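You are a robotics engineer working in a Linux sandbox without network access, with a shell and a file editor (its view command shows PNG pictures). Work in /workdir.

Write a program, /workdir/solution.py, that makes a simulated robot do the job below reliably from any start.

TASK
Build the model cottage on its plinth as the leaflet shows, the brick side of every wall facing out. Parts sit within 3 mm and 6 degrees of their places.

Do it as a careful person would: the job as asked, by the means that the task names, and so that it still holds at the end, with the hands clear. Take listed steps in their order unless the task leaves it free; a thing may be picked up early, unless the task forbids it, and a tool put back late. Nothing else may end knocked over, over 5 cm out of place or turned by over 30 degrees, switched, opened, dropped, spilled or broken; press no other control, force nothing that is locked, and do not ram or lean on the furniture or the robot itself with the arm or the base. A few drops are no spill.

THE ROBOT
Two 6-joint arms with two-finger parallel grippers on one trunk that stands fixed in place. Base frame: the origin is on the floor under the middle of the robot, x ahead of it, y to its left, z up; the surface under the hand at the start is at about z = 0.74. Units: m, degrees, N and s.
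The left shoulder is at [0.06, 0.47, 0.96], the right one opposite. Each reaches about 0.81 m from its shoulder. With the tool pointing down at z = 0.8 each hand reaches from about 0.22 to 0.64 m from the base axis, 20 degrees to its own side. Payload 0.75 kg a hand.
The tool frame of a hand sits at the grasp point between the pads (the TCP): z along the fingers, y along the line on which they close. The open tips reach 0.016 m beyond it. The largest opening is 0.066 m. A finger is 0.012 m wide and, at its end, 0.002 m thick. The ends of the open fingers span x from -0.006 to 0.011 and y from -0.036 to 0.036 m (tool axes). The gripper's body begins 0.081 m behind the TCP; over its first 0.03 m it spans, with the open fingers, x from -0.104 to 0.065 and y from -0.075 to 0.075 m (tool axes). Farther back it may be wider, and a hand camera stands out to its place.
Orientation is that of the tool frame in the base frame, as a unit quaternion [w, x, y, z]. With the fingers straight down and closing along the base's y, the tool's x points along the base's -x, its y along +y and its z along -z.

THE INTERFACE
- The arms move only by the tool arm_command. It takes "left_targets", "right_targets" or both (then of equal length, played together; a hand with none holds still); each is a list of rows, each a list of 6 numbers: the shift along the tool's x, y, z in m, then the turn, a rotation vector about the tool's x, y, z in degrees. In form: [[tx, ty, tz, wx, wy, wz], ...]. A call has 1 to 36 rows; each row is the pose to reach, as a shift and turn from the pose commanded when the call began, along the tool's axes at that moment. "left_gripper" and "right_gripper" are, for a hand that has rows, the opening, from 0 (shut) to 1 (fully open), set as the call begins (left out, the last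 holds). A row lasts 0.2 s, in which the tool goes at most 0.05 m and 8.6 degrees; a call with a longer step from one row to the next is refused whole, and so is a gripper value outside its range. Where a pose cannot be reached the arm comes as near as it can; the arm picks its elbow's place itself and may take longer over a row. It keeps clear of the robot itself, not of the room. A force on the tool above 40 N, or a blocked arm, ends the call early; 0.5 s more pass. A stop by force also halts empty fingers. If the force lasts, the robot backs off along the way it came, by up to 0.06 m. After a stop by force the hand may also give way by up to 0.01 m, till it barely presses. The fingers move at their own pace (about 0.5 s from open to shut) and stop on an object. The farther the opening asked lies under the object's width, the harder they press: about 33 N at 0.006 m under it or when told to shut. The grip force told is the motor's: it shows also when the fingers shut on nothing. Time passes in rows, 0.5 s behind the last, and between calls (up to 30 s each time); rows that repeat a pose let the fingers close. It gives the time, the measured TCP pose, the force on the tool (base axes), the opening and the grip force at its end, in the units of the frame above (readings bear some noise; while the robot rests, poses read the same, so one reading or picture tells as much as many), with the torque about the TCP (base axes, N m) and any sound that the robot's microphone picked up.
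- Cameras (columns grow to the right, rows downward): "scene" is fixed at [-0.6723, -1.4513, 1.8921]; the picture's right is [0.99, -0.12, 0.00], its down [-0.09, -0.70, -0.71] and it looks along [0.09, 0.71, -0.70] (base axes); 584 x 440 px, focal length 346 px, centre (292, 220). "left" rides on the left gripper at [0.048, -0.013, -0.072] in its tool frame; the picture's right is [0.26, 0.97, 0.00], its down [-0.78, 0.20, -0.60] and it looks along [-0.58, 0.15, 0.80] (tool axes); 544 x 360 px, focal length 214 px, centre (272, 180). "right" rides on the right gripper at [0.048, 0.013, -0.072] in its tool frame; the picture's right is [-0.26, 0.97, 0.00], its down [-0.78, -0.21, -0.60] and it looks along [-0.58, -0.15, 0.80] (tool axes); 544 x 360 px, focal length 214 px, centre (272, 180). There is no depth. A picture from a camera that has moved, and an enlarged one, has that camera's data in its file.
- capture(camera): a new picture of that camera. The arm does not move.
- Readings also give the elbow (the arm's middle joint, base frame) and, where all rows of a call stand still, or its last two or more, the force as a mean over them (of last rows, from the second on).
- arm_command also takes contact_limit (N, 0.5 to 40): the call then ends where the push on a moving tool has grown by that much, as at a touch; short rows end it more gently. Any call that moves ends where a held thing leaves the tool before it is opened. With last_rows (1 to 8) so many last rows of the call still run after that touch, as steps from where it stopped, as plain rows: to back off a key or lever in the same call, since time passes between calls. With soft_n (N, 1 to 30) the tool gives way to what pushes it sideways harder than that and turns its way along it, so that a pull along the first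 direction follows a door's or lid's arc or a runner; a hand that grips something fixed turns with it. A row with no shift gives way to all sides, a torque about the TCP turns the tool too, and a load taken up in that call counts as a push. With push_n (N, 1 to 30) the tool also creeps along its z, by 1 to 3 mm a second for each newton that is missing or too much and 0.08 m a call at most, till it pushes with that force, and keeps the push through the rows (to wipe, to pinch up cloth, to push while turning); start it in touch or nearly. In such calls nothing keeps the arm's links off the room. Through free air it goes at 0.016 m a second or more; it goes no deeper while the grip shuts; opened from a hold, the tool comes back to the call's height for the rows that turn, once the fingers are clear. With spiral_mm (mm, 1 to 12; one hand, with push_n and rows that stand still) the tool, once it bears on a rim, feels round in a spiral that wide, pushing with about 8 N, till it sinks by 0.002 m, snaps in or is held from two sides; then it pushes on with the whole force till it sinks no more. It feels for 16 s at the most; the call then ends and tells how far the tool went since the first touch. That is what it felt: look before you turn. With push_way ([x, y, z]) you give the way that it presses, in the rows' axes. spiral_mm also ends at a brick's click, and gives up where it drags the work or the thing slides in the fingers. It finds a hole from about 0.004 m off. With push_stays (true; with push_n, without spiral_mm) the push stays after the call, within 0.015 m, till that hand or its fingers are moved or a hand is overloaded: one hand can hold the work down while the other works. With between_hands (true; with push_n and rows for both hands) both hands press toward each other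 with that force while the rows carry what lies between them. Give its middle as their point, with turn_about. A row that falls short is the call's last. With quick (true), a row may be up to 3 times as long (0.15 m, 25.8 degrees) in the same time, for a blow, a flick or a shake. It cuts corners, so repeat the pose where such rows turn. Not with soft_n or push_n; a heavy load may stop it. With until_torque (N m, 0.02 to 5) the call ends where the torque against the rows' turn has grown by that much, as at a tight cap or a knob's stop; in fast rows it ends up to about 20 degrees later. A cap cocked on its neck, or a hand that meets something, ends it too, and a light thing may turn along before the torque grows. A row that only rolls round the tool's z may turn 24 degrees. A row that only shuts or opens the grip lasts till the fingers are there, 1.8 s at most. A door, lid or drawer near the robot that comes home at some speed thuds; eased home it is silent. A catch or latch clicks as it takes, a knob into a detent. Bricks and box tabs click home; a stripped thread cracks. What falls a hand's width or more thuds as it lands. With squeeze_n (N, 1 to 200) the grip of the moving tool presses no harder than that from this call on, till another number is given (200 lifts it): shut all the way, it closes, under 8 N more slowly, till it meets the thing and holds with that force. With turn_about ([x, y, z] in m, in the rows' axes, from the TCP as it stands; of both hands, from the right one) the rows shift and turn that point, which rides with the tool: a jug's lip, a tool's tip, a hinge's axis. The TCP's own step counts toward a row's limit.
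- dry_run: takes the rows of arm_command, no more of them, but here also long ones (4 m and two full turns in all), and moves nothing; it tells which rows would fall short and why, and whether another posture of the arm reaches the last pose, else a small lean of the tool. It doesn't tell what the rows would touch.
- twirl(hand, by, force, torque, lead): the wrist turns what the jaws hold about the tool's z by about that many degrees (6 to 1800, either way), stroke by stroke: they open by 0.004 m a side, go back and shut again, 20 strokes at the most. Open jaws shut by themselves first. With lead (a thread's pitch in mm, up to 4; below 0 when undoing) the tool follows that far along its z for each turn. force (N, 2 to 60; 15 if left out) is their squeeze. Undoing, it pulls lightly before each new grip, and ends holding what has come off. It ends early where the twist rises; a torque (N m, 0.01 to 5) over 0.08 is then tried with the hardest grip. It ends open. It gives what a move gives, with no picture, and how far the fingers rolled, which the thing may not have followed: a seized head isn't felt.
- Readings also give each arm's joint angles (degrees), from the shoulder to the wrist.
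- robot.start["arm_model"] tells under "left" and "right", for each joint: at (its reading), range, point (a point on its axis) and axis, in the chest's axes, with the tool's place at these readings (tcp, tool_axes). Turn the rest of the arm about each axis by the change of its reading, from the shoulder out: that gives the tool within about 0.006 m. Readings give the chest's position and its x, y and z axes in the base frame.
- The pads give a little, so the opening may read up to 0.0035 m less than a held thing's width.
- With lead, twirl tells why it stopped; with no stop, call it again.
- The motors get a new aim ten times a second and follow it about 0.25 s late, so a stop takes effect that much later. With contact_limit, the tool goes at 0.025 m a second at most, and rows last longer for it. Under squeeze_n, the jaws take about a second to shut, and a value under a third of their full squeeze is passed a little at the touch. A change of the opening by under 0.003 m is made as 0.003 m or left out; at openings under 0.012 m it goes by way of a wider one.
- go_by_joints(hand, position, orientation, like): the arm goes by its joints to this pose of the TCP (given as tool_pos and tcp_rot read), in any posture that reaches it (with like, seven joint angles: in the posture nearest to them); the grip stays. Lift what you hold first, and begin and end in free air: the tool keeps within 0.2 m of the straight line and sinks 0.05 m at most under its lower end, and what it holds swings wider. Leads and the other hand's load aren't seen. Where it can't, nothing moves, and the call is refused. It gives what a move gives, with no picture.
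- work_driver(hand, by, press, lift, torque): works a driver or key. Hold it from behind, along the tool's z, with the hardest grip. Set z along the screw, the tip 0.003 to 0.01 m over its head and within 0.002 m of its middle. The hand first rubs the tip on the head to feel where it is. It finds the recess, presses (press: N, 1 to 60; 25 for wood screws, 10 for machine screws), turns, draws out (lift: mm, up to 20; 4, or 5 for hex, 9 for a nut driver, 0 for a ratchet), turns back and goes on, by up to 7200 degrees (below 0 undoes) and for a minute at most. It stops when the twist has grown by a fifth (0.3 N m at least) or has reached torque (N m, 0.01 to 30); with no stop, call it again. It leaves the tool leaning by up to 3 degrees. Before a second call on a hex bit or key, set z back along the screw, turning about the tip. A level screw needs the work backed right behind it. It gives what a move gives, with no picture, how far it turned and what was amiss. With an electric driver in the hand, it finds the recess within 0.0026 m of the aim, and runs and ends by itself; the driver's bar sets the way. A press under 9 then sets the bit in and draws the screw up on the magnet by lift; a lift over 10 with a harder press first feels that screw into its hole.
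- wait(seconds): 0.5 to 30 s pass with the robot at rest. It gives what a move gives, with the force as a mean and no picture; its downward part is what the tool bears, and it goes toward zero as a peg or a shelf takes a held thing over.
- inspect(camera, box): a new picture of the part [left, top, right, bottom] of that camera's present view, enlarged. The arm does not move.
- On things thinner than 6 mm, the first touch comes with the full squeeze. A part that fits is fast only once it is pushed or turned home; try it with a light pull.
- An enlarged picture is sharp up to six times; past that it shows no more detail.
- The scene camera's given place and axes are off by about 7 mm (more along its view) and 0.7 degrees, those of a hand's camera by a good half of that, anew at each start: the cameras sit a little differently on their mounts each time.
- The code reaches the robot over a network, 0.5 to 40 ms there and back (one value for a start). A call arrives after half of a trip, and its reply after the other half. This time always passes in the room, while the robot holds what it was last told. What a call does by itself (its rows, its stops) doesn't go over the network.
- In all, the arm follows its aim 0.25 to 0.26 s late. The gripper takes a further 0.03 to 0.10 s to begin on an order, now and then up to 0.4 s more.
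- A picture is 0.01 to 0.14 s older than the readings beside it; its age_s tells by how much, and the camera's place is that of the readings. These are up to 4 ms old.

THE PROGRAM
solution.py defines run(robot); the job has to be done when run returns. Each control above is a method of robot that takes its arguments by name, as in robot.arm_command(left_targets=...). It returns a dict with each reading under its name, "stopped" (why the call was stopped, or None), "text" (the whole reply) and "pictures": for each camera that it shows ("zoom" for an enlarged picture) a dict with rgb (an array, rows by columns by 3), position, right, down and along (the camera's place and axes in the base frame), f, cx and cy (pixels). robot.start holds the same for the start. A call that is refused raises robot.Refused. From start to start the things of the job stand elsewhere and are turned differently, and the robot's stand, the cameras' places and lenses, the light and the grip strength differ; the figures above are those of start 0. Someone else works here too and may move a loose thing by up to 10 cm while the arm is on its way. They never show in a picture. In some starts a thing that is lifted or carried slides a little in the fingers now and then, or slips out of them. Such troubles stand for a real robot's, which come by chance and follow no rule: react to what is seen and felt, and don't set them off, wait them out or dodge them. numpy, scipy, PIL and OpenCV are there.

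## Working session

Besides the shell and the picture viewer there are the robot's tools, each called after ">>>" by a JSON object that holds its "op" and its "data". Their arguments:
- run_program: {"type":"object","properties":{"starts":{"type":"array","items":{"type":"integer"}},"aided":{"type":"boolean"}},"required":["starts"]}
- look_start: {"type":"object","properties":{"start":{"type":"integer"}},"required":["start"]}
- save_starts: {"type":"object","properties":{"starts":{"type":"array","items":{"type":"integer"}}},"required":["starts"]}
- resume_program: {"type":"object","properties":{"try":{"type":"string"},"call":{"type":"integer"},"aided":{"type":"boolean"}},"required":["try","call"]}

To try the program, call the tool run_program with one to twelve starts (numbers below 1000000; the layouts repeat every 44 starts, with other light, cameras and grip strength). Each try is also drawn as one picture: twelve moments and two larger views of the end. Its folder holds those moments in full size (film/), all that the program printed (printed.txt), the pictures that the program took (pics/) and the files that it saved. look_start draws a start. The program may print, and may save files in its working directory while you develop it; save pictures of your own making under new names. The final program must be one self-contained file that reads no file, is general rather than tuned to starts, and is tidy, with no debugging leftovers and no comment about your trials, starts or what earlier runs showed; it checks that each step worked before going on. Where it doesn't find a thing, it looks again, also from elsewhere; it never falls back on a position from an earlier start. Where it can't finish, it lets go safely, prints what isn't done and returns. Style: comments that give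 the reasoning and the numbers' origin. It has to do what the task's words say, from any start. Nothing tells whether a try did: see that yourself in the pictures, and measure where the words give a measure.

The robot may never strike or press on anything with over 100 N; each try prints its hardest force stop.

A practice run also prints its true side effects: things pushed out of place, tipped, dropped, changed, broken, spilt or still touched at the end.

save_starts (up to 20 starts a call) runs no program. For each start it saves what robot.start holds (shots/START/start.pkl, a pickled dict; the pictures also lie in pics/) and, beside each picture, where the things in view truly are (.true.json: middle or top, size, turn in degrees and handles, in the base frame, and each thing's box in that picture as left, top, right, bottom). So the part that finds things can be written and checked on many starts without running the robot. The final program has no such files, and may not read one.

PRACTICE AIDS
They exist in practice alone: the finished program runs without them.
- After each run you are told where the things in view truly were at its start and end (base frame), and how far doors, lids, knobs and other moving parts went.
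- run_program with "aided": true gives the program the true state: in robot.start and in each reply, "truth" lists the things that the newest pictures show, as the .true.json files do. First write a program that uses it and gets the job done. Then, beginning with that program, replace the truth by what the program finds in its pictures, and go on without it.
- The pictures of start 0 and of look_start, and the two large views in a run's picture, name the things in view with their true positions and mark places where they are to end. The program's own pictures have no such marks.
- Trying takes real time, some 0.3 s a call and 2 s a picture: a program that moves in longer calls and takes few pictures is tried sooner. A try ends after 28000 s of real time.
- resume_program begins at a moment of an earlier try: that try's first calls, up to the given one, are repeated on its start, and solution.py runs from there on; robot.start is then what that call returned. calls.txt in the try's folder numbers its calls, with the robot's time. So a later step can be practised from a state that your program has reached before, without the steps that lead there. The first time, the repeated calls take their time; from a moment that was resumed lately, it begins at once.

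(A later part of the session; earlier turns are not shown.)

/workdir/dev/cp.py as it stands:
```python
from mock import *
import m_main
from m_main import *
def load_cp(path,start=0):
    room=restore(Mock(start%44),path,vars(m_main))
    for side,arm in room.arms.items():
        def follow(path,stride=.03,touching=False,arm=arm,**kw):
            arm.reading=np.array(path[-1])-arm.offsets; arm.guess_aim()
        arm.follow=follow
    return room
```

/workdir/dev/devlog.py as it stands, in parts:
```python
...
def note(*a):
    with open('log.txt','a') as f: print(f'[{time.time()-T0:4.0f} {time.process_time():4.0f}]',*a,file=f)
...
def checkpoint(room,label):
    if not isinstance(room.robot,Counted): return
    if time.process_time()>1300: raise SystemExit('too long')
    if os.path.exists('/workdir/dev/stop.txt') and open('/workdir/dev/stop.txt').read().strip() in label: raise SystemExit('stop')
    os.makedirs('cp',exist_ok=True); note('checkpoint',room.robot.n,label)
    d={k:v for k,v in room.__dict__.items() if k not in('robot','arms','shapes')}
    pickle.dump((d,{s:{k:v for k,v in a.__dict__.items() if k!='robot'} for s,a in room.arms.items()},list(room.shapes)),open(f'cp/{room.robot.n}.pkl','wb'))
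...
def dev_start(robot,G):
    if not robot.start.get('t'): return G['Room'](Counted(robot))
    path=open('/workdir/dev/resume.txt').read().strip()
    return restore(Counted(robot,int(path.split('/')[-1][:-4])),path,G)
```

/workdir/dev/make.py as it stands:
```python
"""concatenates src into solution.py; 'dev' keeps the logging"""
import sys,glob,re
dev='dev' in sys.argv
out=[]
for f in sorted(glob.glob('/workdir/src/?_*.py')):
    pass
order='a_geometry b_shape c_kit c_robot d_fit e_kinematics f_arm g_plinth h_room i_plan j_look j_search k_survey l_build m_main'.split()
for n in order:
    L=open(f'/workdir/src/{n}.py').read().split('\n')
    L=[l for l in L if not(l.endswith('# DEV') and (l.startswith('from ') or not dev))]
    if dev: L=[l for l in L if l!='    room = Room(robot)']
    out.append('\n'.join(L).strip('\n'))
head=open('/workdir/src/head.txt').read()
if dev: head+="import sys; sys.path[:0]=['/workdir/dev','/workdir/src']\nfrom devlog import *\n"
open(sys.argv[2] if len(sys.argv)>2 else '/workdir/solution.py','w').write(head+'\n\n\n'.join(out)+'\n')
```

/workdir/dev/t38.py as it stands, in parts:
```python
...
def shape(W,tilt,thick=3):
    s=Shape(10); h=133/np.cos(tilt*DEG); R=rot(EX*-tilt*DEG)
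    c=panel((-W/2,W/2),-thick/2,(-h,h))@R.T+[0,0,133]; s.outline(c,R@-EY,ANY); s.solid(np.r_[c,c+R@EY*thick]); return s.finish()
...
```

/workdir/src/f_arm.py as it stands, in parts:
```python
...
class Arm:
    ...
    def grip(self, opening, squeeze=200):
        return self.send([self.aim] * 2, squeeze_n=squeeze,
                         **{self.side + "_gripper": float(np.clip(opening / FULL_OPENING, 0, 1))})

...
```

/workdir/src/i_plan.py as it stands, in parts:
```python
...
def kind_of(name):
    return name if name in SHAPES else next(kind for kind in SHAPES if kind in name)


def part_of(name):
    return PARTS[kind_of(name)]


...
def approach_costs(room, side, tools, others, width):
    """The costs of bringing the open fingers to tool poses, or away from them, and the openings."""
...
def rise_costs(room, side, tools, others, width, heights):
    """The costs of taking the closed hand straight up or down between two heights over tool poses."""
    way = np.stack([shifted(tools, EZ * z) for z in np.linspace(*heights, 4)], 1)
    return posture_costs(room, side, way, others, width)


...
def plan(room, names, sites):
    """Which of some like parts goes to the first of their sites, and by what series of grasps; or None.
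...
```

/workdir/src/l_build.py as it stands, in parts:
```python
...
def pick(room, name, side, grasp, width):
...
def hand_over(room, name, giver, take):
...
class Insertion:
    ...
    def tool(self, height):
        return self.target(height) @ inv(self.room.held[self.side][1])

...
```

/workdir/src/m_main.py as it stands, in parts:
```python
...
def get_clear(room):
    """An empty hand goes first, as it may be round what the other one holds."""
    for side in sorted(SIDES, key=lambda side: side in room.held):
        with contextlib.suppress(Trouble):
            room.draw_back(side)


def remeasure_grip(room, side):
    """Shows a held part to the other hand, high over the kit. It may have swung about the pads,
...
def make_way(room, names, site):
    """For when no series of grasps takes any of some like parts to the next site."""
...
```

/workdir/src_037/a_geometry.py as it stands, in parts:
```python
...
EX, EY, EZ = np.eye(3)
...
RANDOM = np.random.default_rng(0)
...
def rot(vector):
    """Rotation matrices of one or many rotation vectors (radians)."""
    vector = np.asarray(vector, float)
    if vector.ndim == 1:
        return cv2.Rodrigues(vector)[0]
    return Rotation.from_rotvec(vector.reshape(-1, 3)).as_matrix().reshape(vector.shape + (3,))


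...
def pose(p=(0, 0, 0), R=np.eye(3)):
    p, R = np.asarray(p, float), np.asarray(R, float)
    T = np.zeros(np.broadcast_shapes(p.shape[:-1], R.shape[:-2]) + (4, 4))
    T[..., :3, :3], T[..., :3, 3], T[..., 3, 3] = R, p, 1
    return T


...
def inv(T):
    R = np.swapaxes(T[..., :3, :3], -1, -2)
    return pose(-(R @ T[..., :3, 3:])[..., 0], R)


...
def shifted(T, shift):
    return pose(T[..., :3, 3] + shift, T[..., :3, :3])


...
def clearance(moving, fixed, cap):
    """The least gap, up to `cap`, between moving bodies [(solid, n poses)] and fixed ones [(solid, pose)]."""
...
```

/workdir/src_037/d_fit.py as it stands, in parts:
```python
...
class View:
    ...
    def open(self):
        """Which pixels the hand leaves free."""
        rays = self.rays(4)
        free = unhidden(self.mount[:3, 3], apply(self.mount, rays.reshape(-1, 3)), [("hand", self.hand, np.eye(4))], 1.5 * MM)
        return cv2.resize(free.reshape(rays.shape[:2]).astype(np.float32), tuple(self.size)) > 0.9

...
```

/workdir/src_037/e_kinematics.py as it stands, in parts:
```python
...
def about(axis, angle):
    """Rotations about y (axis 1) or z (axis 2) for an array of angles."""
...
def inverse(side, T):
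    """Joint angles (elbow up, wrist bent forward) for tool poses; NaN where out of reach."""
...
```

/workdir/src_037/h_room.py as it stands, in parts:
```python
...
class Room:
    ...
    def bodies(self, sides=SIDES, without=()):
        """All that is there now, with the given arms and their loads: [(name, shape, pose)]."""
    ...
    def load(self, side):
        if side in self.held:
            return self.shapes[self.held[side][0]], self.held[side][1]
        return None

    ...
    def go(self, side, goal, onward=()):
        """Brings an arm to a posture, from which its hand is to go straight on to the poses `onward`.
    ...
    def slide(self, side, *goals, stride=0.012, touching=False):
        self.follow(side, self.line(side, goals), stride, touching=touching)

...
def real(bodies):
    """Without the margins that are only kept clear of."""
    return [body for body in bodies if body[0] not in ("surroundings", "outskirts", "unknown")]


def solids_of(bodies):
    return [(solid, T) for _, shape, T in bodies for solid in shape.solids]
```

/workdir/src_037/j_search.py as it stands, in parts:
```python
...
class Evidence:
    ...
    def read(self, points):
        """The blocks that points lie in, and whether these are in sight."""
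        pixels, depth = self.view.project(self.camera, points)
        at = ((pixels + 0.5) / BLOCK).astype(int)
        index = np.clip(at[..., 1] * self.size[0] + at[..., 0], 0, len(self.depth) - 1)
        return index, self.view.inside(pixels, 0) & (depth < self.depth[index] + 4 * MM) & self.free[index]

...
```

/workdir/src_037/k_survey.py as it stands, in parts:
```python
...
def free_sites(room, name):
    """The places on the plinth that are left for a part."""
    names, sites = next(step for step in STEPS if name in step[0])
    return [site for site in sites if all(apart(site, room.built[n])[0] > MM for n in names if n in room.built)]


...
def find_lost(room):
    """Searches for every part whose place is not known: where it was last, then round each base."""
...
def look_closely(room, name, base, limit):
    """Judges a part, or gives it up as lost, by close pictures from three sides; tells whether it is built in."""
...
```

```bash
cd /workdir; rm dev/exp.on; for s in 388 433 476 521; do echo "=== $s"; sed -n '/EXPERIMENT/,$p' runs/038_start$s/log.txt | grep -v -E "^\[[ 0-9]*\] +(views|fit|likeliest|doubt|line up|press|judge)" | cut -c1-190 | head -34; done
```

```text
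=== 388
[ 505  143] === EXPERIMENT weathered wall
[ 506  144] drop plan inf left [ 0.39 -0.03  0.75]
[ 522  145] close weathered wall [ 0.07  0.08  0.06 -0.7   0.89 -1.43] [ 0.7 -1.1  1.3]
[ 527  145] lifted weathered wall 0.0049 [ 0.3  0.  -3.2]
[ 527  145] SETUP TROUBLE a pose is out of the left arm's reach
[ 527  145] checkpoint 122 before door
[ 537  146] plan door [('right', array([ 0.,  0., 47.]), array([-0.5 ,  0.  , -0.87]))]
[ 545  146] close door [ 0.32 -0.23  0.07  0.34 -0.09  1.21] [-3.2 -1.5  3.2]
[ 549  146] lifted door 0.0038 [ 0.  -0.3 -4.4]
[ 549  146] checkpoint 133 holding door
[ 569  148] hover door lean [0. 0. 0.] [-0.68  0.67 -0.04 -1.73 -1.68 -5.44]
[ 584  148] seat -0.5746004021583984 [6.8 3.7 5.4]
[ 590  149] checkpoint 150 before stack
[ 591  150] plan stack [('right', array([  0.,   0., 115.]), array([-0.71,  0.  , -0.71]))]
[ 604  150] close stack [ 0.43  0.21 -0.23 -0.87  0.33 -0.79] [ 0.7 -0.9  2.6]
[ 609  150] lifted stack 0.021 [ 0.1 -0.5 -3.6]
[ 609  150] checkpoint 157 holding stack
[ 632  154] hover stack lean [0. 0. 0.] [-0.64 -0.75 -2.31  0.3  -0.86 -3.21]
[ 645  154] seat 1.6445763143798642 [-1.9 -2.3  4.5]
[ 650  155] checkpoint 172 before pier 1
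[ 652  158] plan pier 1 [('right', array([ 0.,  0., 61.]), array([-0.81,  0.  , -0.59])), ('left', array([ 0.,  0., 10.]), array([-0.  , -0.71,  0.71])), ('right', array([ 0.,  0., 65.]), ar
[ 666  158] close pier 1 [ 0.02  0.18 -0.01 -0.38 -0.11 -0.51] [-5.3 -7.   1.6]
[ 673  158] lifted pier 1 0.0231 [ 0.9  1.8 -3.1]
[ 691  159] close pier 1 [ 0.33  0.17 -0.16  0.96  0.01 -0.95] [0.4 1.3 1.4]
[ 692  159] both hold [3.7 5.2 1.8] [1.  0.7 3.6]
[ 717  159] close pier 1 [-0.17 -0.28  0.29  0.49  1.42  1.13] [-2.6 -3.7 -2.7]
[ 719  159] both hold [-1.9  0.3 -0.8] [-2.8 -4.1 -0.6]
[ 723  159] checkpoint 201 holding pier 1
[ 756  172] hover pier 1 lean [0. 0. 0.] [-0.3  -1.3  -1.49 -0.27 -0.08 -4.59]
[ 775  172] seat 1.3299806530419067 [-7.6 -4.   2.5]
[ 790  181] checkpoint 224 before pier 2
[ 793  183] plan pier 3 [('left', array([ 0.,  0., 61.]), array([ 0.  ,  0.31, -0.95])), ('right', array([ 0.,  0., 10.]), array([0.  , 0.71, 0.71])), ('left', array([ 0.,  0., 65.]), array(
[ 807  184] close pier 3 [ 0.06  0.1   0.01 -1.25  0.77 -1.25] [-5.3  3.5  0.9]
[ 812  184] lifted pier 3 0.0231 [-0.3 -0.6 -3.2]
=== 433
[ 546  149] === EXPERIMENT first gable
[ 547  150] drop plan inf left [ 0.39 -0.08  0.75]
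[ 565  151] close first gable [-0.02  0.01  0.13  1.23  0.15  0.22] [-3.1  0.8  2.4]
[ 571  151] lifted first gable 0.0049 [ 5.6  0.8 -4.6]
[ 588  157] SETUP TROUBLE no free way for the left arm
[ 588  157] checkpoint 123 before door
[ 606  158] plan door [('right', array([ 0.,  0., 47.]), array([-0.26,  0.  , -0.97]))]
[ 614  158] close door [-0.1   0.05  0.   -2.28 -0.66 -1.05] [ 1.5 -0.3  2.4]
[ 617  158] close door [-0.3   0.02  0.06 -0.92 -1.25 -0.82] [2.  0.3 2.1]
[ 621  158] lifted door 0.0039 [-0.8 -0.5 -4. ]
[ 621  158] checkpoint 136 holding door
[ 634  160] hover door lean [0. 0. 0.] [ 0.19  0.37 -0.2  -2.71 -0.3  -2.35]
[ 643  160] seat 2.117734414516459 [1.9 0.  2.2]
[ 648  161] checkpoint 150 before stack
[ 648  162] plan stack [('right', array([  0.,   0., 141.]), array([-0.5 ,  0.  , -0.87]))]
[ 657  162] close stack [ 0.11  0.2   0.13  0.35 -0.1   1.06] [ 1.2 -0.9  2.1]
[ 661  162] lifted stack 0.021 [ 0.  -0.5 -3.6]
[ 661  162] checkpoint 157 holding stack
[ 672  164] hover stack lean [0. 0. 0.] [-1.09 -0.31  0.21  2.83 -1.46 -1.42]
[ 689  164] seat 0.30410767774669 [1.6 1.5 1.2]
[ 695  165] checkpoint 176 before pier 1
[ 697  167] plan pier 3 [('left', array([ 0.,  0., 10.]), array([0.  , 0.99, 0.16])), ('right', array([ 0.,  0., 48.]), array([ 0.45, -0.  , -0.89]))]
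[ 707  167] close pier 3 [-0.28  0.22 -0.01 -0.27 -1.09  1.03] [-4.5  5.3  2.1]
[ 713  167] lifted pier 3 0.023 [-0.3 -0.5 -3.7]
[ 732  168] close pier 3 [ 0.16  0.04 -0.15  0.25  0.37  0.82] [-2.5 -3.9 -1.8]
[ 733  168] both hold [ 4.9 -6.7  1.7] [-3.3 -4.4  0.5]
[ 739  168] checkpoint 193 holding pier 3
[ 766  180] hover pier 3 lean [0. 0. 0.] [ 2.07  0.92 -0.32 -3.95 -0.58 -6.  ]
[ 775  180] seat 0.2734953542335994 [-0.4  0.   5.3]
[ 813  199] checkpoint 209 before pier 1
[ 815  200] plan pier 1 [('right', array([ 0.,  0., 61.]), array([-0.81,  0.  , -0.59]))]
[ 831  201] close pier 1 [ 0.16 -0.11  0.03  1.45  0.61  0.  ] [-6.9 -6.7  2.6]
[ 838  201] lifted pier 1 0.0232 [-0.8  0.  -3.1]
[ 838  201] checkpoint 217 holding pier 1
=== 476
[ 492  145] === EXPERIMENT doorway wall
[ 494  147] drop plan inf left [0.41 0.01 0.75]
[ 511  147] close doorway wall [-0.07  0.16 -0.04  0.01 -0.44 -1.18] [ 1.2 -1.5  1.5]
[ 516  147] lifted doorway wall 0.0051 [-0.3  0.9 -2.9]
[ 526  148] TROUBLE Traceback (most recent call last):
  File "solution.py", line 2909, in run
    if os.path.exists("/workdir/dev/exp.on"): __import__("exp").experiment(room, globals())  # DEV
                                              ~~~~~~~~~~~~~~~~~~~~~~~~~~~~^^^^^^^^^^^^^^^^^
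  File "/workdir/dev/exp.py", line 24, in experiment
    room.go(side,g.inverse(side,g.shifted(T@grasp,.03*g.EZ))); room.slide(side,T@grasp)
                                                               ~~~~~~~~~~^^^^^^^^^^^^^^
  File "solution.py", line 1481, in slide
    self.follow(side, self.line(side, goals), stride, touching=touching)
                      ~~~~~~~~~^^^^^^^^^^^^^
  File "solution.py", line 1472, in line
    distance, angle = apart(a, b)
                      ~~~~~^^^^^^
  File "solution.py", line 97, in apart
    d = change_to(A, B)
  File "solution.py", line 91, in change_to
    turn = rotvec(B[..., :3, :3] @ np.swapaxes(A[..., :3, :3], -1, -2))
  File "solution.py", line 57, in rotvec
    return Rotation.from_matrix(R).as_rotvec()
           ~~~~~~~~~~~~~~~~~~~~^^^
  File "scipy/spatial/transform/_rotation.pyx", line 1143, in scipy.spatial.transform._rotation.Rotation.from_matrix
ValueError: Non-positive determinant (left-handed or null coordinate frame) in rotation matrix 0: [[ 0.24 -0.95  0.2 ]
 [-0.4   0.1   0.91]
 [ 0.    0.    0.  ]].

[ 526  148] checkpoint 116 trouble
[ 743  208]     roof error [0.68 3.12 0.87]
[ 747  211] === EXPERIMENT doorway wall
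[ 747  211] TROUBLE Traceback (most recent call last):
  File "solution.py", line 2909, in run
=== 521
[ 532  156] === EXPERIMENT door
[ 534  158] drop plan inf right [ 0.38 -0.06  0.75]
[ 548  158] close door [-0.11 -0.03  0.08 -0.84 -0.27 -0.57] [ 1.5 -0.3  2.5]
[ 554  158] lifted door 0.004 [ 0.1  0.4 -4.8]
[ 558  162] SETUP TROUBLE no free way for the right arm
[ 558  162] checkpoint 120 before door
[ 558  162] plan door [('right', array([ 0., -0., 47.]), array([-0.26,  0.  , -0.97]))]
[ 558  162] checkpoint 120 holding door
[ 577  163] hover door lean [0. 0. 0.] [ 0.44  0.12 -0.08  0.1   2.22 -1.94]
[ 582  163] seat 0.5919349873257929 [1.8 1.7 1.6]
[ 588  164] checkpoint 132 before stack
[ 589  165] plan stack [('right', array([  0.,   0., 141.]), array([-0.5 ,  0.  , -0.87]))]
[ 599  165] close stack [ 0.04  0.3   0.04  0.03 -0.52 -1.2 ] [0.2 0.3 2.1]
[ 604  165] lifted stack 0.0213 [ 0.1  0.1 -3.9]
[ 604  165] checkpoint 139 holding stack
[ 618  167] hover stack lean [0. 0. 0.] [-1.43 -0.49  1.08  2.48 -3.38  0.85]
[ 629  167] seat 1.3396373967906605 [1.3 0.  3.8]
[ 634  168] checkpoint 154 before pier 1
[ 635  170] plan pier 3 [('left', array([ 0.,  0., 10.]), array([0.  , 0.99, 0.16])), ('right', array([ 0.,  0., 48.]), array([ 0.45, -0.  , -0.89]))]
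[ 645  170] close pier 3 [ 0.22 -0.09 -0.28  0.25  1.03 -0.48] [-4.4  5.6  1.5]
[ 651  170] lifted pier 3 0.0232 [ 0.2  0.4 -3.9]
[ 671  171] close pier 3 [-0.05 -0.    0.28  0.98 -0.72  1.34] [-2.7 -3.7 -2.3]
[ 672  171] both hold [ 4.1 -6.1  3. ] [-1.6 -3.5 -0.3]
[ 674  171] checkpoint 171 holding pier 3
[ 701  183] hover pier 3 lean [0. 0. 0.] [ 0.43  0.1  -1.25 -2.78 -1.1  -5.08]
[ 716  183] seat -0.1639231219061621 [1.2 2.5 2.4]
[ 750  201] checkpoint 187 before pier 1
[ 751  202] plan pier 1 [('right', array([ 0.,  0., 61.]), array([-0.81,  0.  , -0.59]))]
[ 765  203] close pier 1 [0.18 0.03 0.13 0.64 0.6  0.82] [-6.7 -7.4  1.6]
[ 769  203] lifted pier 1 0.0232 [-0.8  0.1 -3.4]
[ 769  203] checkpoint 195 holding pier 1
[ 797  212] hover pier 1 lean [0. 0. 0.] [ 0.68  0.15  0.36  0.11 -1.83 -1.52]
[ 816  212] seat 1.0481422976417187 [1.2 1.6 2.1]
[ 830  222] checkpoint 214 before pier 2
```

```bash
cd /workdir; grep -n "def about" -A9 src/e_kinematics.py; echo; sed -n '/checkpoint 217/,$p' runs/038_start433/log.txt | grep -v -E "^\[[ 0-9]*\] +(views|doubt|line up|press)|^ +(File|\^|~)" | cut -c1-230 | head -70; echo; sed -n '/lifted pier 3/,$p' runs/038_start388/log.txt | cut -c1-230 | head -14
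```

```text
13:def about(axis, angle):
14-    """Rotations about y (axis 1) or z (axis 2) for an array of angles."""
15-    i, j = (2, 0) if axis == 1 else (0, 1)
16-    R = np.zeros(np.shape(angle) + (3, 3))
17-    R[..., axis, axis] = 1
18-    R[..., i, i] = R[..., j, j] = np.cos(angle)
19-    R[..., j, i] = np.sin(angle)
20-    R[..., i, j] = -R[..., j, i]
21-    return R
22-

[ 838  201] checkpoint 217 holding pier 1
[ 872  206]   fit24 pier 1 [('r', 0.7, 130), ('l', 0.75, 197)] {'plinth': 0.8, 'door': 0.83} moved [ 0.07 -2.58  0.23  2.76  0.18  3.34]
[ 872  206] hover pier 1 lean [0. 0. 0.] [-0.44 -2.31  0.35 -0.88 -1.43 -3.55]
[ 882  206] seat 1.1080758654027356 [-2.5 -2.7  5.4]
[ 898  216]   fit25 pier 1 [('r', 0.68, 181), ('l', 0.72, 247)] {'plinth': 0.78, 'door': 0.8, 'stack': 0.8} moved [ 0.12  0.37  0.32 -0.75  0.51 -0.08]
[ 898  216] judge pier 1 True [ 0.12  0.37  0.39 -0.24  0.11 -0.08]
[ 898  216] checkpoint 230 before pier 2
[ 899  217] plan pier 4 [('left', array([ 0.,  0., 61.]), array([ 0.45,  0.  , -0.89])), ('right', array([ 0.,  0., 10.]), array([0., 0., 1.])), ('left', array([ 0.,  0., 30.]), array([-1.,  0.,  0.])), ('right', array([ 0.,  0., 
[ 912  218]   fit26 pier 4 [('l', 0.67, 207)] {'second ': 0.8, 'wall bo': 0.6} moved [-0.01 -0.53  0.54  0.68  2.24  0.53]
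[ 915  218] close pier 4 [ 0.23 -0.04 -0.13  0.03  1.28  0.84] [-10.5   4.4   0.4]
[ 921  218] lifted pier 4 0.0232 [ 4.9 -2.1 -2.5]
[ 971  224]   fit27 pier 4 [('l', 0.7, 191), ('r', 0.0, 0)] {} moved [-2.62  0.49  0.06 -0.75 -2.42 -1.04]
[ 971  224] TROUBLE a straight move is out of the right arm's reach
[ 971  224] checkpoint 244 trouble
[1029  253]   fit28 pier 4 [('1', 0.68, 221), ('1', 0.73, 210), ('1', 0.72, 232), ('l', 0.65, 189)] {} moved [ 0.26  0.71  2.26  0.68 -2.94 -0.7 ]
[1115  256]   fit29 plinth [('1', 0.78, 250), ('1', 0.7, 250), ('1', 0.67, 250), ('1', 0.76, 250)] {'door': 0.78, 'stack': 0.61, 'pier 1': 0.71, 'pier 3': 0.65} moved [ 0.01 -0.    0.27  0.48 -0.76  0.02]
[1117  257]   fit30 pier 3 [('1', 0.63, 109), ('1', 0.68, 134), ('1', 0.66, 104), ('1', 0.0, 0)] {'plinth': 0.73} moved [-0.05  0.08  0.08  0.16 -0.66  0.28]
[1118  258]   fit31 pier 1 [('1', 0.75, 201), ('1', 0.64, 181), ('1', 0.73, 40), ('1', 0.72, 133)] {'plinth': 0.73} moved [ 0.08  0.69  0.98 -0.77  0.31  0.04]
[1131  265]   fit32 stack [('1', 0.65, 250), ('1', 0.54, 162), ('1', 0.58, 243), ('1', 0.7, 132)] {'plinth': 0.73} moved [-0.04  0.25  1.64 -0.05 -0.85  0.2 ]
[1133  266]   fit33 door [('1', 0.8, 165), ('1', 0.77, 64), ('1', 0.0, 0), ('1', 0.78, 83)] {'plinth': 0.73} moved [-0.15 -0.19 -0.08  0.74 -0.04 -0.4 ]
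[1184  275]   fit34 wall board [('1', 0.57, 250), ('1', 0.58, 250), ('1', 0.61, 250), ('1', 0.61, 250)] {'second ': 0.65, 'doorway': 0.68, 'weather': 0.72} moved [ 0.01  0.01 -0.1  -0.24 -1.15  0.02]
[1186  276]   fit35 weathered wall [('1', 0.69, 78), ('1', 0.72, 130), ('1', 0.73, 118), ('1', 0.74, 98)] {'wall bo': 0.6} moved [ 0.21 -0.25  0.03  0.47 -0.83  0.99]
[1186  276] judge weathered wall False [   0.41    0.33 -179.6  -133.88  324.09  -15.02]
[1188  277]   fit36 doorway wall [('1', 0.77, 49), ('1', 0.67, 143), ('1', 0.65, 98), ('1', 0.7, 133)] {'wall bo': 0.6} moved [ 0.1   0.19  0.28  0.34 -0.52  0.31]
[1188  277] judge doorway wall False [   0.1     0.18    0.66 -109.02  323.87  -15.72]
[1191  280]   fit37 second gable [('1', 0.72, 123), ('1', 0.57, 250), ('1', 0.73, 87), ('1', 0.76, 84)] {'wall bo': 0.6} moved [ 0.5  -0.21 -0.23  0.52  0.24  0.97]
[1191  280] judge second gable False [  0.24  -0.57  90.17  60.92 260.01 -15.04]
[1194  283]   fit38 first gable [('1', 0.47, 161), ('1', 0.31, 30), ('1', 0.46, 45), ('1', 0.53, 118)] {'wall bo': 0.6} moved [-2.33 -3.98 -5.87 -1.72  2.21 -1.71]
[1229  285]   fit39 first gable [('1', 0.53, 172), ('1', 0.33, 250), ('1', 0.33, 250)] {'wall bo': 0.5} moved [-2.87 -4.04  1.65 -7.03  4.93 -5.7 ]
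[1233  289]   fit40 first gable [('1', 0.47, 125), ('1', 0.46, 250), ('1', 0.43, 250)] {'wall bo': 0.52} moved [-14.94  -7.81  -5.28  -4.03   5.69 -16.17]
[1237  293]   fit41 pier 2 [('1', 0.71, 164), ('1', 0.54, 182), ('1', 0.73, 81), ('1', 0.64, 97)] {'wall bo': 0.6} moved [ 0.54  0.38  0.1  -1.59 -1.62  0.42]
[1237  293] judge pier 2 False [  0.19   0.31   0.38  41.21 126.24   0.04]
[1274  296]   fit42 roof board [('1', 0.67, 115), ('1', 0.7, 163), ('1', 0.65, 125), ('1', 0.66, 102)] {'roof': 0.66, 'lamp po': 0.71, 'pot': 0.58} moved [0.01 0.   0.02 1.01 0.05 0.01]
[1279  298]   fit43 pot [('1', 0.56, 80), ('1', 0.62, 71), ('1', 0.62, 74), ('1', 0.53, 63)] {'roof bo': 0.68} moved [ 0.01  0.44  0.1  -0.04 -0.11  0.57]
[1279  298] judge pot False [  -0.01    0.43    0.71  -66.69 -340.7  -170.43]
[1280  299]   fit44 lamp post [('1', 0.75, 41), ('1', 0.74, 53), ('1', 0.72, 50), ('1', 0.66, 61)] {'roof bo': 0.67} moved [ 0.48 -0.3   0.02  0.44  0.65  0.08]
[1280  299] judge lamp post False [   0.46   -0.31    0.67  -52.41 -162.37    0.04]
[1282  300]   fit45 roof [('1', 0.7, 250), ('1', 0.67, 250), ('1', 0.68, 250), ('1', 0.6, 250)] {'roof bo': 0.67} moved [ 0.04 -0.05  0.04  0.32 -0.09  0.7 ]
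[1282  300]     roof error [1.43 1.93 0.7 ]
[1282  300] judge roof False [   0.02   -0.06    0.7     4.93 -250.18  -81.79]
[1334  309]   likeliest first gable [0.45 0.5  0.78] 1401 ['0.67/582', '0.35/397', '0.31/175', '0.30/194']
[1362  314]   likeliest first gable [0.44 0.5  0.78] 750 ['0.69/278', '0.32/190', '0.32/112', '0.34/75']
[1362  315] judge first gable False [  73.03  -50.67   91.52 -103.    524.76   11.03]
[1362  315] === EXPERIMENT first gable
[1363  315] drop plan inf left [ 0.37 -0.13  0.75]
[1370  315] REPLY 306 ['heard: thud']
[1380  318] SETUP TROUBLE no free way for the left arm
[1380  318] checkpoint 307 before pier 2
[1380  319] plan pier 4 [('left', array([ 0.,  0., 62.]), array([ 0.46,  0.02, -0.89])), ('right', array([ 0.,  0., 10.]), array([0., 0., 1.])), ('left', array([ 0.,  0., 30.]), array([-1.,  0.,  0.])), ('right', array([ 0.,  0., 
[1397  320]   fit48 pier 4 [('l', 0.29, 191), ('r', 0.27, 137)] {} moved [-0.09 -0.91 -0.8  -1.46  1.46  0.  ]
[1398  321]   fit49 pier 4 [('l', 0.3, 201), ('r', 0.36, 118)] {} moved [-7.51 -4.83 -4.43 -8.74  8.26  7.25]
[1398  321] TROUBLE the pier 4 is not where it was
[1398  321] checkpoint 312 trouble
[1442  343]   fit50 pier 4 [('1', 0.2, 221), ('1', 0.28, 194), ('1', 0.58, 190), ('l', 0.25, 121)] {} moved [ -7.09  34.71 -10.89 -39.02  -4.04  16.38]
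[1465  365]   fit51 pier 4 [('1', 0.2, 250), ('1', 0.31, 200), ('1', 0.59, 194), ('l', 0.28, 110)] {} moved [ -4.46  35.57 -11.72 -46.31  -0.95   7.6 ]
[1519  368]   fit52 plinth [('1', 0.71, 250), ('1', 0.76, 250), ('1', 0.74, 250), ('1', 0.73, 249)] {'door': 0.74, 'stack': 0.65, 'pier 1': 0.62, 'pier 3': 0.68} moved [ 0.01 -0.01  0.32  0.16 -0.17 -0.02]
[1519  369]   fit53 pier 3 [('1', 0.69, 140), ('1', 0.64, 48), ('1', 0.68, 157), ('1', 0.7, 154)] {'plinth': 0.74} moved [ 0.09 -0.03 -0.71  0.16 -0.61  0.08]
[1520  370]   fit54 pier 1 [('1', 0.66, 168), ('1', 0.61, 64), ('1', 0.6, 201), ('1', 0.62, 191)] {'plinth': 0.74} moved [-0.07  0.07 -0.41 -0.35  0.01  0.25]
[1521  371]   fit55 stack [('1', 0.59, 162), ('1', 0.75, 109), ('1', 0.64, 250), ('1', 0.68, 250)] {'plinth': 0.74} moved [ 0.06  0.26  0.47 -0.5  -0.65  0.63]
[1522  372]   fit56 door [('1', 0.69, 83), ('1', 0.69, 83), ('1', 0.77, 146), ('1', 0.78, 83)] {'plinth': 0.74} moved [ 0.19  0.06  0.58  0.33  0.31 -0.21]
[1540  374]   fit57 wall board [('1', 0.58, 250), ('1', 0.6, 194), ('1', 0.64, 250), ('1', 0.59, 250)] {'second ': 0.65, 'doorway': 0.69, 'weather': 0.7} moved [-0.02  0.01 -0.14 -0.09  1.5   0.01]
[1541  375]   fit58 weathered wall [('1', 0.76, 98), ('1', 0.73, 118), ('1', 0.62, 78), ('1', 0.68, 136)] {'wall bo': 0.61} moved [-0.18  0.13  0.04 -0.03 -0.05 -0.36]
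[1541  375] judge weathered wall False [   0.22    0.08 -179.81 -135.31  324.25  -15.4 ]
[1542  376]   fit59 doorway wall [('1', 0.74, 112), ('1', 0.71, 81), ('1', 0.7, 98), ('1', 0.63, 143)] {'wall bo': 0.61} moved [-0.1  -0.06 -0.06 -0.15  0.08  0.01]
[1542  376] judge doorway wall False [   0.02    0.11    0.36 -110.59  324.54  -15.75]
[1545  379]   fit60 second gable [('1', 0.71, 77), ('1', 0.69, 148), ('1', 0.79, 76), ('1', 0.58, 250)] {'wall bo': 0.61} moved [-0.17  0.23 -0.1  -0.5  -0.24  0.38]
[1545  379] judge second gable False [  0.28  -0.28  89.81  59.38 260.34 -14.65]
[1546  380]   fit61 first gable [('1', 0.76, 148), ('1', 0.73, 173), ('1', 0.77, 114), ('1', 0.77, 53)] {'wall bo': 0.61} moved [-0.08 -0.24 -0.74  0.24  1.17  1.04]
[1546  380] judge first gable False [  72.44  -50.89   90.91 -102.69  526.05   12.14]
[1550  383]   fit62 pier 2 [('1', 0.7, 118), ('1', 0.62, 224), ('1', 0.7, 138), ('1', 0.53, 161)] {'wall bo': 0.61} moved [ 0.07 -0.57  0.4  -0.18  0.57  0.48]

[ 812  184] lifted pier 3 0.0231 [-0.3 -0.6 -3.2]
[ 831  185]   fit24 pier 3 [('l', 0.72, 168), ('r', 0.67, 107)] {} moved [-1.14 -0.84  0.22  0.76 -0.18 -1.08]
[ 835  185] close pier 3 [ 0.29 -0.15  0.16  0.92  0.19  1.8 ] [-2.9 -4.9 -2.2]
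[ 836  185] both hold [ 6.  -4.9  0.5] [-2.  -3.   0.5]
[ 856  185]   fit25 pier 3 [('l', 0.7, 121), ('r', 0.63, 71)] {} moved [-0.78  0.11  0.76  0.97  0.21  1.09]
[ 860  185] close pier 3 [ 0.13  0.52  0.07 -0.52 -0.73 -2.75] [0.3 0.7 1.7]
[ 863  185] close pier 3 [ 0.15  0.3   0.36  0.3   0.62 -2.97] [0.3 0.4 1.4]
[ 868  185] close pier 3 [ 0.01  0.61 -0.11  0.05  0.19 -4.08] [-1.2  1.   1.7]
[ 872  185] close pier 3 [ 0.1   0.42  0.2   0.41  1.03 -3.87] [0.9 0.9 2.7]
[ 872  185] TROUBLE the left hand met something on its way to the pier 3
[ 872  185] checkpoint 255 trouble
[ 923  205]   fit26 pier 3 [('1', 0.67, 198), ('1', 0.7, 195), ('1', 0.75, 134), ('r', 0.75, 74)] {} moved [ 0.15  0.44 -0.11  1.43  0.4   0.76]
[ 988  208]   fit27 plinth [('1', 0.76, 250), ('1', 0.69, 250), ('1', 0.76, 250), ('1', 0.79, 250)] {'door': 0.76, 'stack': 0.64, 'pier 1': 0.75} moved [ 0.01 -0.01  0.19 -0.   -0.48  0.  ]
[ 989  209]   fit28 pier 1 [('1', 0.82, 23), ('1', 0.8, 201), ('1', 0.65, 193), ('1', 0.74, 201)] {'plinth': 0.75} moved [ 0.01  0.28  0.62 -0.26 -0.34  0.16]
```

```bash
cd /workdir/dev; cat > exp.py <<'E'
"""drops thin parts flat and tries to get them back (development only)"""
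import types, traceback
from devlog import *
def drop_plan(room,g,side):
    name,held=room.held[side]; shape=room.shapes[name]; n=4000; others=room.bodies(()); grasp=g.inv(held)
    R=g.about(2,g.RANDOM.uniform(0,7,n))@g.rot(np.outer(g.RANDOM.choice([-1,1],n)*g.RANDOM.uniform(30,50,n)*g.DEG,g.EX))
    c=np.c_[room.places['plinth'][:2,3]+g.RANDOM.uniform((-.17,-.08),(-.14,.08),(n,2)),np.zeros(n)]
    T=g.pose(c-R@shape.middle,R); T[:,2,3]=0; T[:,2,3]=g.TABLE+.012-(T[:,2,:3]@shape.corners.T).min(1)
    cost=g.approach_costs(room,side,T@grasp,others,.03)[0]+g.rise_costs(room,side,T@grasp,others,.01,(0,.03))
    cost[g.clearance(g.solids_of([(name,shape,T)]),g.solids_of(g.real(others)),.03)<.012]=np.inf
    return cost.min(),T[cost.argmin()],grasp
def experiment(room,G):
    g=types.SimpleNamespace(**G)
    try:
        if room.held:
            side=next(iter(room.held)); name=room.held[side][0]
            cost,T,grasp=drop_plan(room,g,side); note('=== EXPERIMENT',name,cost,T[:3,3])
            room.go(side,g.inverse(side,g.shifted(T@grasp,.03*g.EZ))); room.slide(side,T@grasp)
            room.arms[side].grip(.045); del room.held[side]; room.lost[name]=T
            room.slide(side,room.arms[side].tool@g.BACK,touching=True)
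        else:
            name=next(n for n in g.NAMES if g.kind_of(n) in g.PINCHES and abs(room.places[n][2,1])>.7)
        for attempt in range(2):
            try:
                if attempt:
                    g.get_clear(room)
                    for side in list(room.held): g.remeasure_grip(room,side)
                    if not room.held and name in room.places: g.look_closely(room,name,'plinth',.1)
                g.find_lost(room); checkpoint(room,'found '+name)
                sites=g.free_sites(room,name)
                chosen=g.plan(room,[name],sites)
                if not chosen:
                    g.make_way(room,[name],sites[0]); chosen=g.plan(room,[name],sites)
                series=chosen[1]; note('series',[s for s,_ in series])
                if not room.held: g.pick(room,name,*series[0],g.part_of(name).width)
                for (giver,_),(_,take) in zip(series,series[1:2]): g.hand_over(room,name,giver,take)
                side=next(iter(room.held)); g.remeasure_grip(room,side); note('=== GOT',name,room.arms[side].width)
                break
            except (g.Trouble,TypeError) as t:
                note('TROUBLE',t); room.setbacks+=1
    except Exception:
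        note('FAILED',traceback.format_exc())
    raise SystemExit(0)
E
python - <<'E'
s=open('devlog.py').read()
s=s.replace("""    path=open('/workdir/dev/resume.txt').read().strip()
""","""    def off(p):
        arms=pickle.load(open(p,'rb'))[1]
        return sum(np.abs(a['reading']-G['read_joints'](s,robot.start)).sum() for s,a in arms.items())
    path=min(open('/workdir/dev/resume.txt').read().split(),key=off)
""")
open('devlog.py','w').write(s)
E
printf "/workdir/runs/038_start388/cp/122.pkl\n/workdir/runs/038_start433/cp/123.pkl\n/workdir/runs/038_start476/cp/116.pkl\n/workdir/runs/038_start521/cp/120.pkl\n" > resume.txt
cat > v4.py <<'E'
from cp import *
import exp,types
g=types.SimpleNamespace(**vars(m_main))
for p in open('resume.txt').read().split():
    room=load_cp(p,int(p.split('start')[1].split('/')[0])); side=next(iter(room.held))
    cost,T,grasp=exp.drop_plan(room,g,side); print(room.held[side][0],cost,T[:3,3],(T@grasp)[:3,2])
    room.go(side,inverse(side,shifted(T@grasp,.03*EZ))); room.slide(side,T@grasp); print('ok')
E
OMP_NUM_THREADS=1 python v4.py; touch exp.on; cd ..; python dev/make.py dev
```

```text
weathered wall 0.0 [ 0.38 -0.09  0.75] [-0.09 -0.67 -0.74]
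ok
first gable 1.3884687359765073 [ 0.34 -0.14  0.75] [ 0.12 -0.99  0.  ]
ok
doorway wall 0.0 [ 0.36 -0.03  0.75] [-0.2  -0.64 -0.74]
ok
door 0.0 [ 0.37 -0.12  0.76] [-0.17  0.63 -0.75]
ok
```

>>> {"op": "resume_program", "data": {"try": "038_start388", "call": 122, "aided": true}}

```text
start 388: the program ran to its end; ended at 1348 s after 212 calls; force stops 0; side effects: none; picture: runs/039_start388/film.png
truly, at the start (base frame, m): cottage plinth middle [0.546, -0.027, 0.753], turned -96.0 degrees; corner pier middle [0.402, 0.144, 0.794], turned -89.0 degrees; corner pier middle [0.474, 0.145, 0.794], turned -89.0 degrees; corner pier middle [0.546, 0.146, 0.794], turned -89.0 degrees; corner pier middle [0.671, 0.197, 0.783], turned -50.0 degrees; doorway wall middle [0.393, 0.277, 0.786], turned -89.0 degrees; weathered wall middle [0.458, 0.278, 0.786], turned -89.0 degrees; gable wall middle [0.533, 0.279, 0.81], turned -89.0 degrees; gable wall middle [0.608, 0.28, 0.81], turned -89.0 degrees; model door middle [0.444, -0.219, 0.79], turned -89.0 degrees; chimney stack middle [0.447, -0.389, 0.839], turned -89.0 degrees; model lamp post middle [0.445, -0.284, 0.799], turned -89.0 degrees; slate roof middle [0.59, -0.281, 0.784], turned -89.0 degrees; wall parts board middle [0.509, 0.231, 0.755], turned -89.0 degrees
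truly, at the end (base frame, m): cottage plinth middle [0.546, -0.027, 0.753], turned -96.0 degrees; corner pier middle [0.402, 0.144, 0.794], turned -89.0 degrees; corner pier middle [0.474, 0.145, 0.794], turned -89.0 degrees; corner pier middle [0.546, 0.146, 0.794], turned -89.0 degrees; corner pier middle [0.671, 0.197, 0.783], turned -50.0 degrees; doorway wall middle [0.393, 0.277, 0.786], turned -89.0 degrees; weathered wall middle [0.387, -0.069, 0.743], turned 115.0 degrees; gable wall middle [0.533, 0.279, 0.81], turned -89.0 degrees; gable wall middle [0.608, 0.28, 0.81], turned -89.0 degrees; model door middle [0.444, -0.219, 0.79], turned -89.0 degrees; chimney stack middle [0.447, -0.389, 0.839], turned -89.0 degrees; model lamp post middle [0.445, -0.284, 0.799], turned -89.0 degrees; slate roof middle [0.59, -0.281, 0.784], turned -89.0 degrees; folded t-shirt middle [0.52, -0.613, 0.771], turned -89.0 degrees; folded t-shirt middle [0.528, -0.608, 0.75], turned -91.0 degrees; roof parts board middle [0.53, -0.303, 0.753], turned -89.0 degrees
```

```bash
cd /workdir; cut -c1-260 runs/039_start388/log.txt | head -50; ls runs/039_start388/fits; tail -3 runs/039_start388/calls.txt
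```

```text
[ 370    2] === EXPERIMENT weathered wall 0.0 [ 0.38 -0.09  0.75]
[ 443   12]   likeliest weathered wall [ 0.43 -0.22  0.79] 224 ['0.34/-11']
[ 443   12]   views 1
[ 450   19]   likeliest weathered wall [ 0.41 -0.23  0.81] 234 ['0.39/-29', '0.38/-40', '0.29/-55', '0.34/-59']
[ 450   19]   views 2
[ 501   33]   likeliest weathered wall [ 0.42 -0.25  0.8 ] 366 ['0.32/-38']
[ 501   33]   views 3
[ 514   46]   likeliest weathered wall [ 0.59 -0.29  0.82] 140 ['0.52/-36', '0.50/-37', '0.50/-38', '0.52/-41']
[ 514   46]   views 4
[ 525   57]   likeliest weathered wall [ 0.46 -0.27  0.76] 384 ['0.38/-43', '0.38/-64', '0.36/-86', '0.35/-124']
[ 525   57]   views 5
[ 595   74]   likeliest weathered wall [ 0.39 -0.26  0.75] 317 ['0.51/20', '0.49/26', '0.46/-477', '0.30/-474']
[ 595   74]   views 6
[ 599   78]   likeliest weathered wall [ 0.47 -0.26  0.77] 312 ['0.34/51']
[ 599   78]   views 7
[ 604   83]   likeliest weathered wall [ 0.39 -0.28  0.76] 400 ['0.29/39']
[ 604   83]   views 8
[ 656  103]   likeliest weathered wall [ 0.39 -0.24  0.75] 190 ['0.66/5', '0.46/43', '0.34/-649', '0.31/-654']
[ 656  103]   views 9
[ 662  109]   likeliest weathered wall [ 0.47 -0.29  0.78] 719 ['0.33/120']
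[ 662  109]   views 10
[ 673  120]   likeliest weathered wall [ 0.47 -0.27  0.76] 170 ['0.68/-3', '0.39/51', '0.35/-639', '0.31/-644']
[ 673  120]   views 11
[ 749  136]   likeliest weathered wall [0.71 0.09 0.81] 121 ['0.48/3', '0.43/1', '0.47/-8', '0.47/-11']
[ 749  136]   views 12
[ 752  140]   likeliest weathered wall [0.76 0.11 0.83] 9 ['0.24/5']
[ 752  140]   views 13
[ 757  145]   likeliest weathered wall [0.73 0.06 0.82] 35 ['0.65/0', '0.62/0', '0.36/0', '0.52/-12']
[ 757  145]   views 14
[ 808  156]   likeliest weathered wall [0.76 0.13 0.78] 241 ['0.37/-57']
[ 808  156]   views 15
[ 813  161]   likeliest weathered wall [0.75 0.11 0.78] 277 ['0.34/-76']
[ 813  161]   views 16
[ 819  167]   likeliest weathered wall [0.79 0.07 0.83] 108 ['0.37/-42']
[ 819  167]   views 17
[ 885  190]   likeliest weathered wall [ 0.77 -0.51  0.84] 308 ['0.31/167']
[ 885  190]   views 18
[ 889  194]   likeliest weathered wall [ 0.76 -0.49  0.84] 344 ['0.33/161']
[ 889  194]   views 19
[ 893  198]   likeliest weathered wall [ 0.76 -0.52  0.84] 264 ['0.31/160']
[ 893  198]   views 20
[ 948  214]   likeliest weathered wall [ 0.48 -0.56  0.83] 458 ['0.40/188', '0.40/55', '0.32/-106', '0.33/-139']
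[ 948  214]   views 21
[ 960  226]   likeliest weathered wall [ 0.45 -0.55  0.82] 518 ['0.41/116', '0.39/119', '0.32/-21', '0.35/-108']
[ 960  226]   views 22
[ 971  237]   likeliest weathered wall [ 0.45 -0.59  0.82] 552 ['0.42/170', '0.42/67', '0.41/-10', '0.34/-9']
[ 971  237]   views 23
[ 971  237] TROUBLE the weathered wall is not found
[1029  251]   likeliest weathered wall [ 0.39 -0.27  0.75] 229 ['0.34/28', '0.40/6', '0.20/-328', '0.18/-452']
[1029  251]   views 24
001.jpg
002.jpg
003.jpg
004.jpg
005.jpg
006.jpg
007.jpg
008.jpg
009.jpg
010.jpg
011.jpg
012.jpg
013.jpg
014.jpg
015.jpg
016.jpg
017.jpg
018.jpg
019.jpg
020.jpg
021.jpg
022.jpg
023.jpg
024.jpg
025.jpg
026.jpg
027.jpg
028.jpg
029.jpg
030.jpg
031.jpg
032.jpg
033.jpg
034.jpg
035.jpg
036.jpg
037.jpg
038.jpg
039.jpg
040.jpg
041.jpg
042.jpg
043.jpg
044.jpg
045.jpg
332 1343.0 s inspect
333 1347.9 s arm_command
334 1347.9 s inspect
```

```bash
cd /workdir; ls; ls dev; cat dev/resume.txt; ls runs | tail -20; wc -l src/*
```

```text
dev
pics
runs
shots
solution.py
src
src_032
src_037
start0
__pycache__
base.py
chk.py
chk2.py
cp.py
devlog.py
e.py
ed.py
ends.txt
exp.on
exp.py
fitset.pkl
fs.py
fs2.py
fs3.py
h1.py
lf.py
lint.py
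log.txt
make.py
mkset.py
mock.py
mont.py
plinth_tex.png
plinth_views.pkl
pp.py
probe.pkl
r1.py
r2.py
resume.txt
s1.py
sol_build_dev.py
sol_clean_037.py
sv.py
sv2.py
t1.py
t10.py
t11.py
t12.py
t13.py
t14.py
t15.py
t16.py
t17.py
t18.py
t19.py
t2.py
t20.py
t21.py
t22.py
t23.py
t24.py
t25.py
t26.py
t27.py
t28.py
t29.py
t3.py
t30.py
t31.py
t32.py
t33.py
t34.py
t35.py
t36.py
t37.py
t38.py
t39.py
t4.py
t40.py
t41.py
t42.py
t43.py
t44.py
t45.py
t46.py
t5.py
t6.py
t7.py
t8.py
t9.py
truth.py
u1.py
u2.py
u3.py
u4.py
u5.py
u6.py
u7.py
util.py
v1.py
v2.py
v3.py
v4.py
world.py
/workdir/runs/038_start388/cp/122.pkl
/workdir/runs/038_start433/cp/123.pkl
/workdir/runs/038_start476/cp/116.pkl
/workdir/runs/038_start521/cp/120.pkl
035_start157
035_start158
035_start159
035_start160
035_start161
035_start163
036_start108
037_start240
037_start252
037_start255
037_start256
037_start257
037_start258
037_start262
037_start263
038_start388
038_start433
038_start476
038_start521
039_start388
      0 src/__pycache__
    177 src/a_geometry.py
    115 src/b_shape.py
    307 src/c_kit.py
     43 src/c_robot.py
    327 src/d_fit.py
     71 src/e_kinematics.py
    172 src/f_arm.py
     53 src/g_plinth.py
    266 src/h_room.py
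      8 src/head.txt
    252 src/i_plan.py
    188 src/j_look.py
    267 src/j_search.py
    231 src/k_survey.py
    293 src/l_build.py
    154 src/m_main.py
   2924 totalwc: src/__pycache__: Is a directory
```

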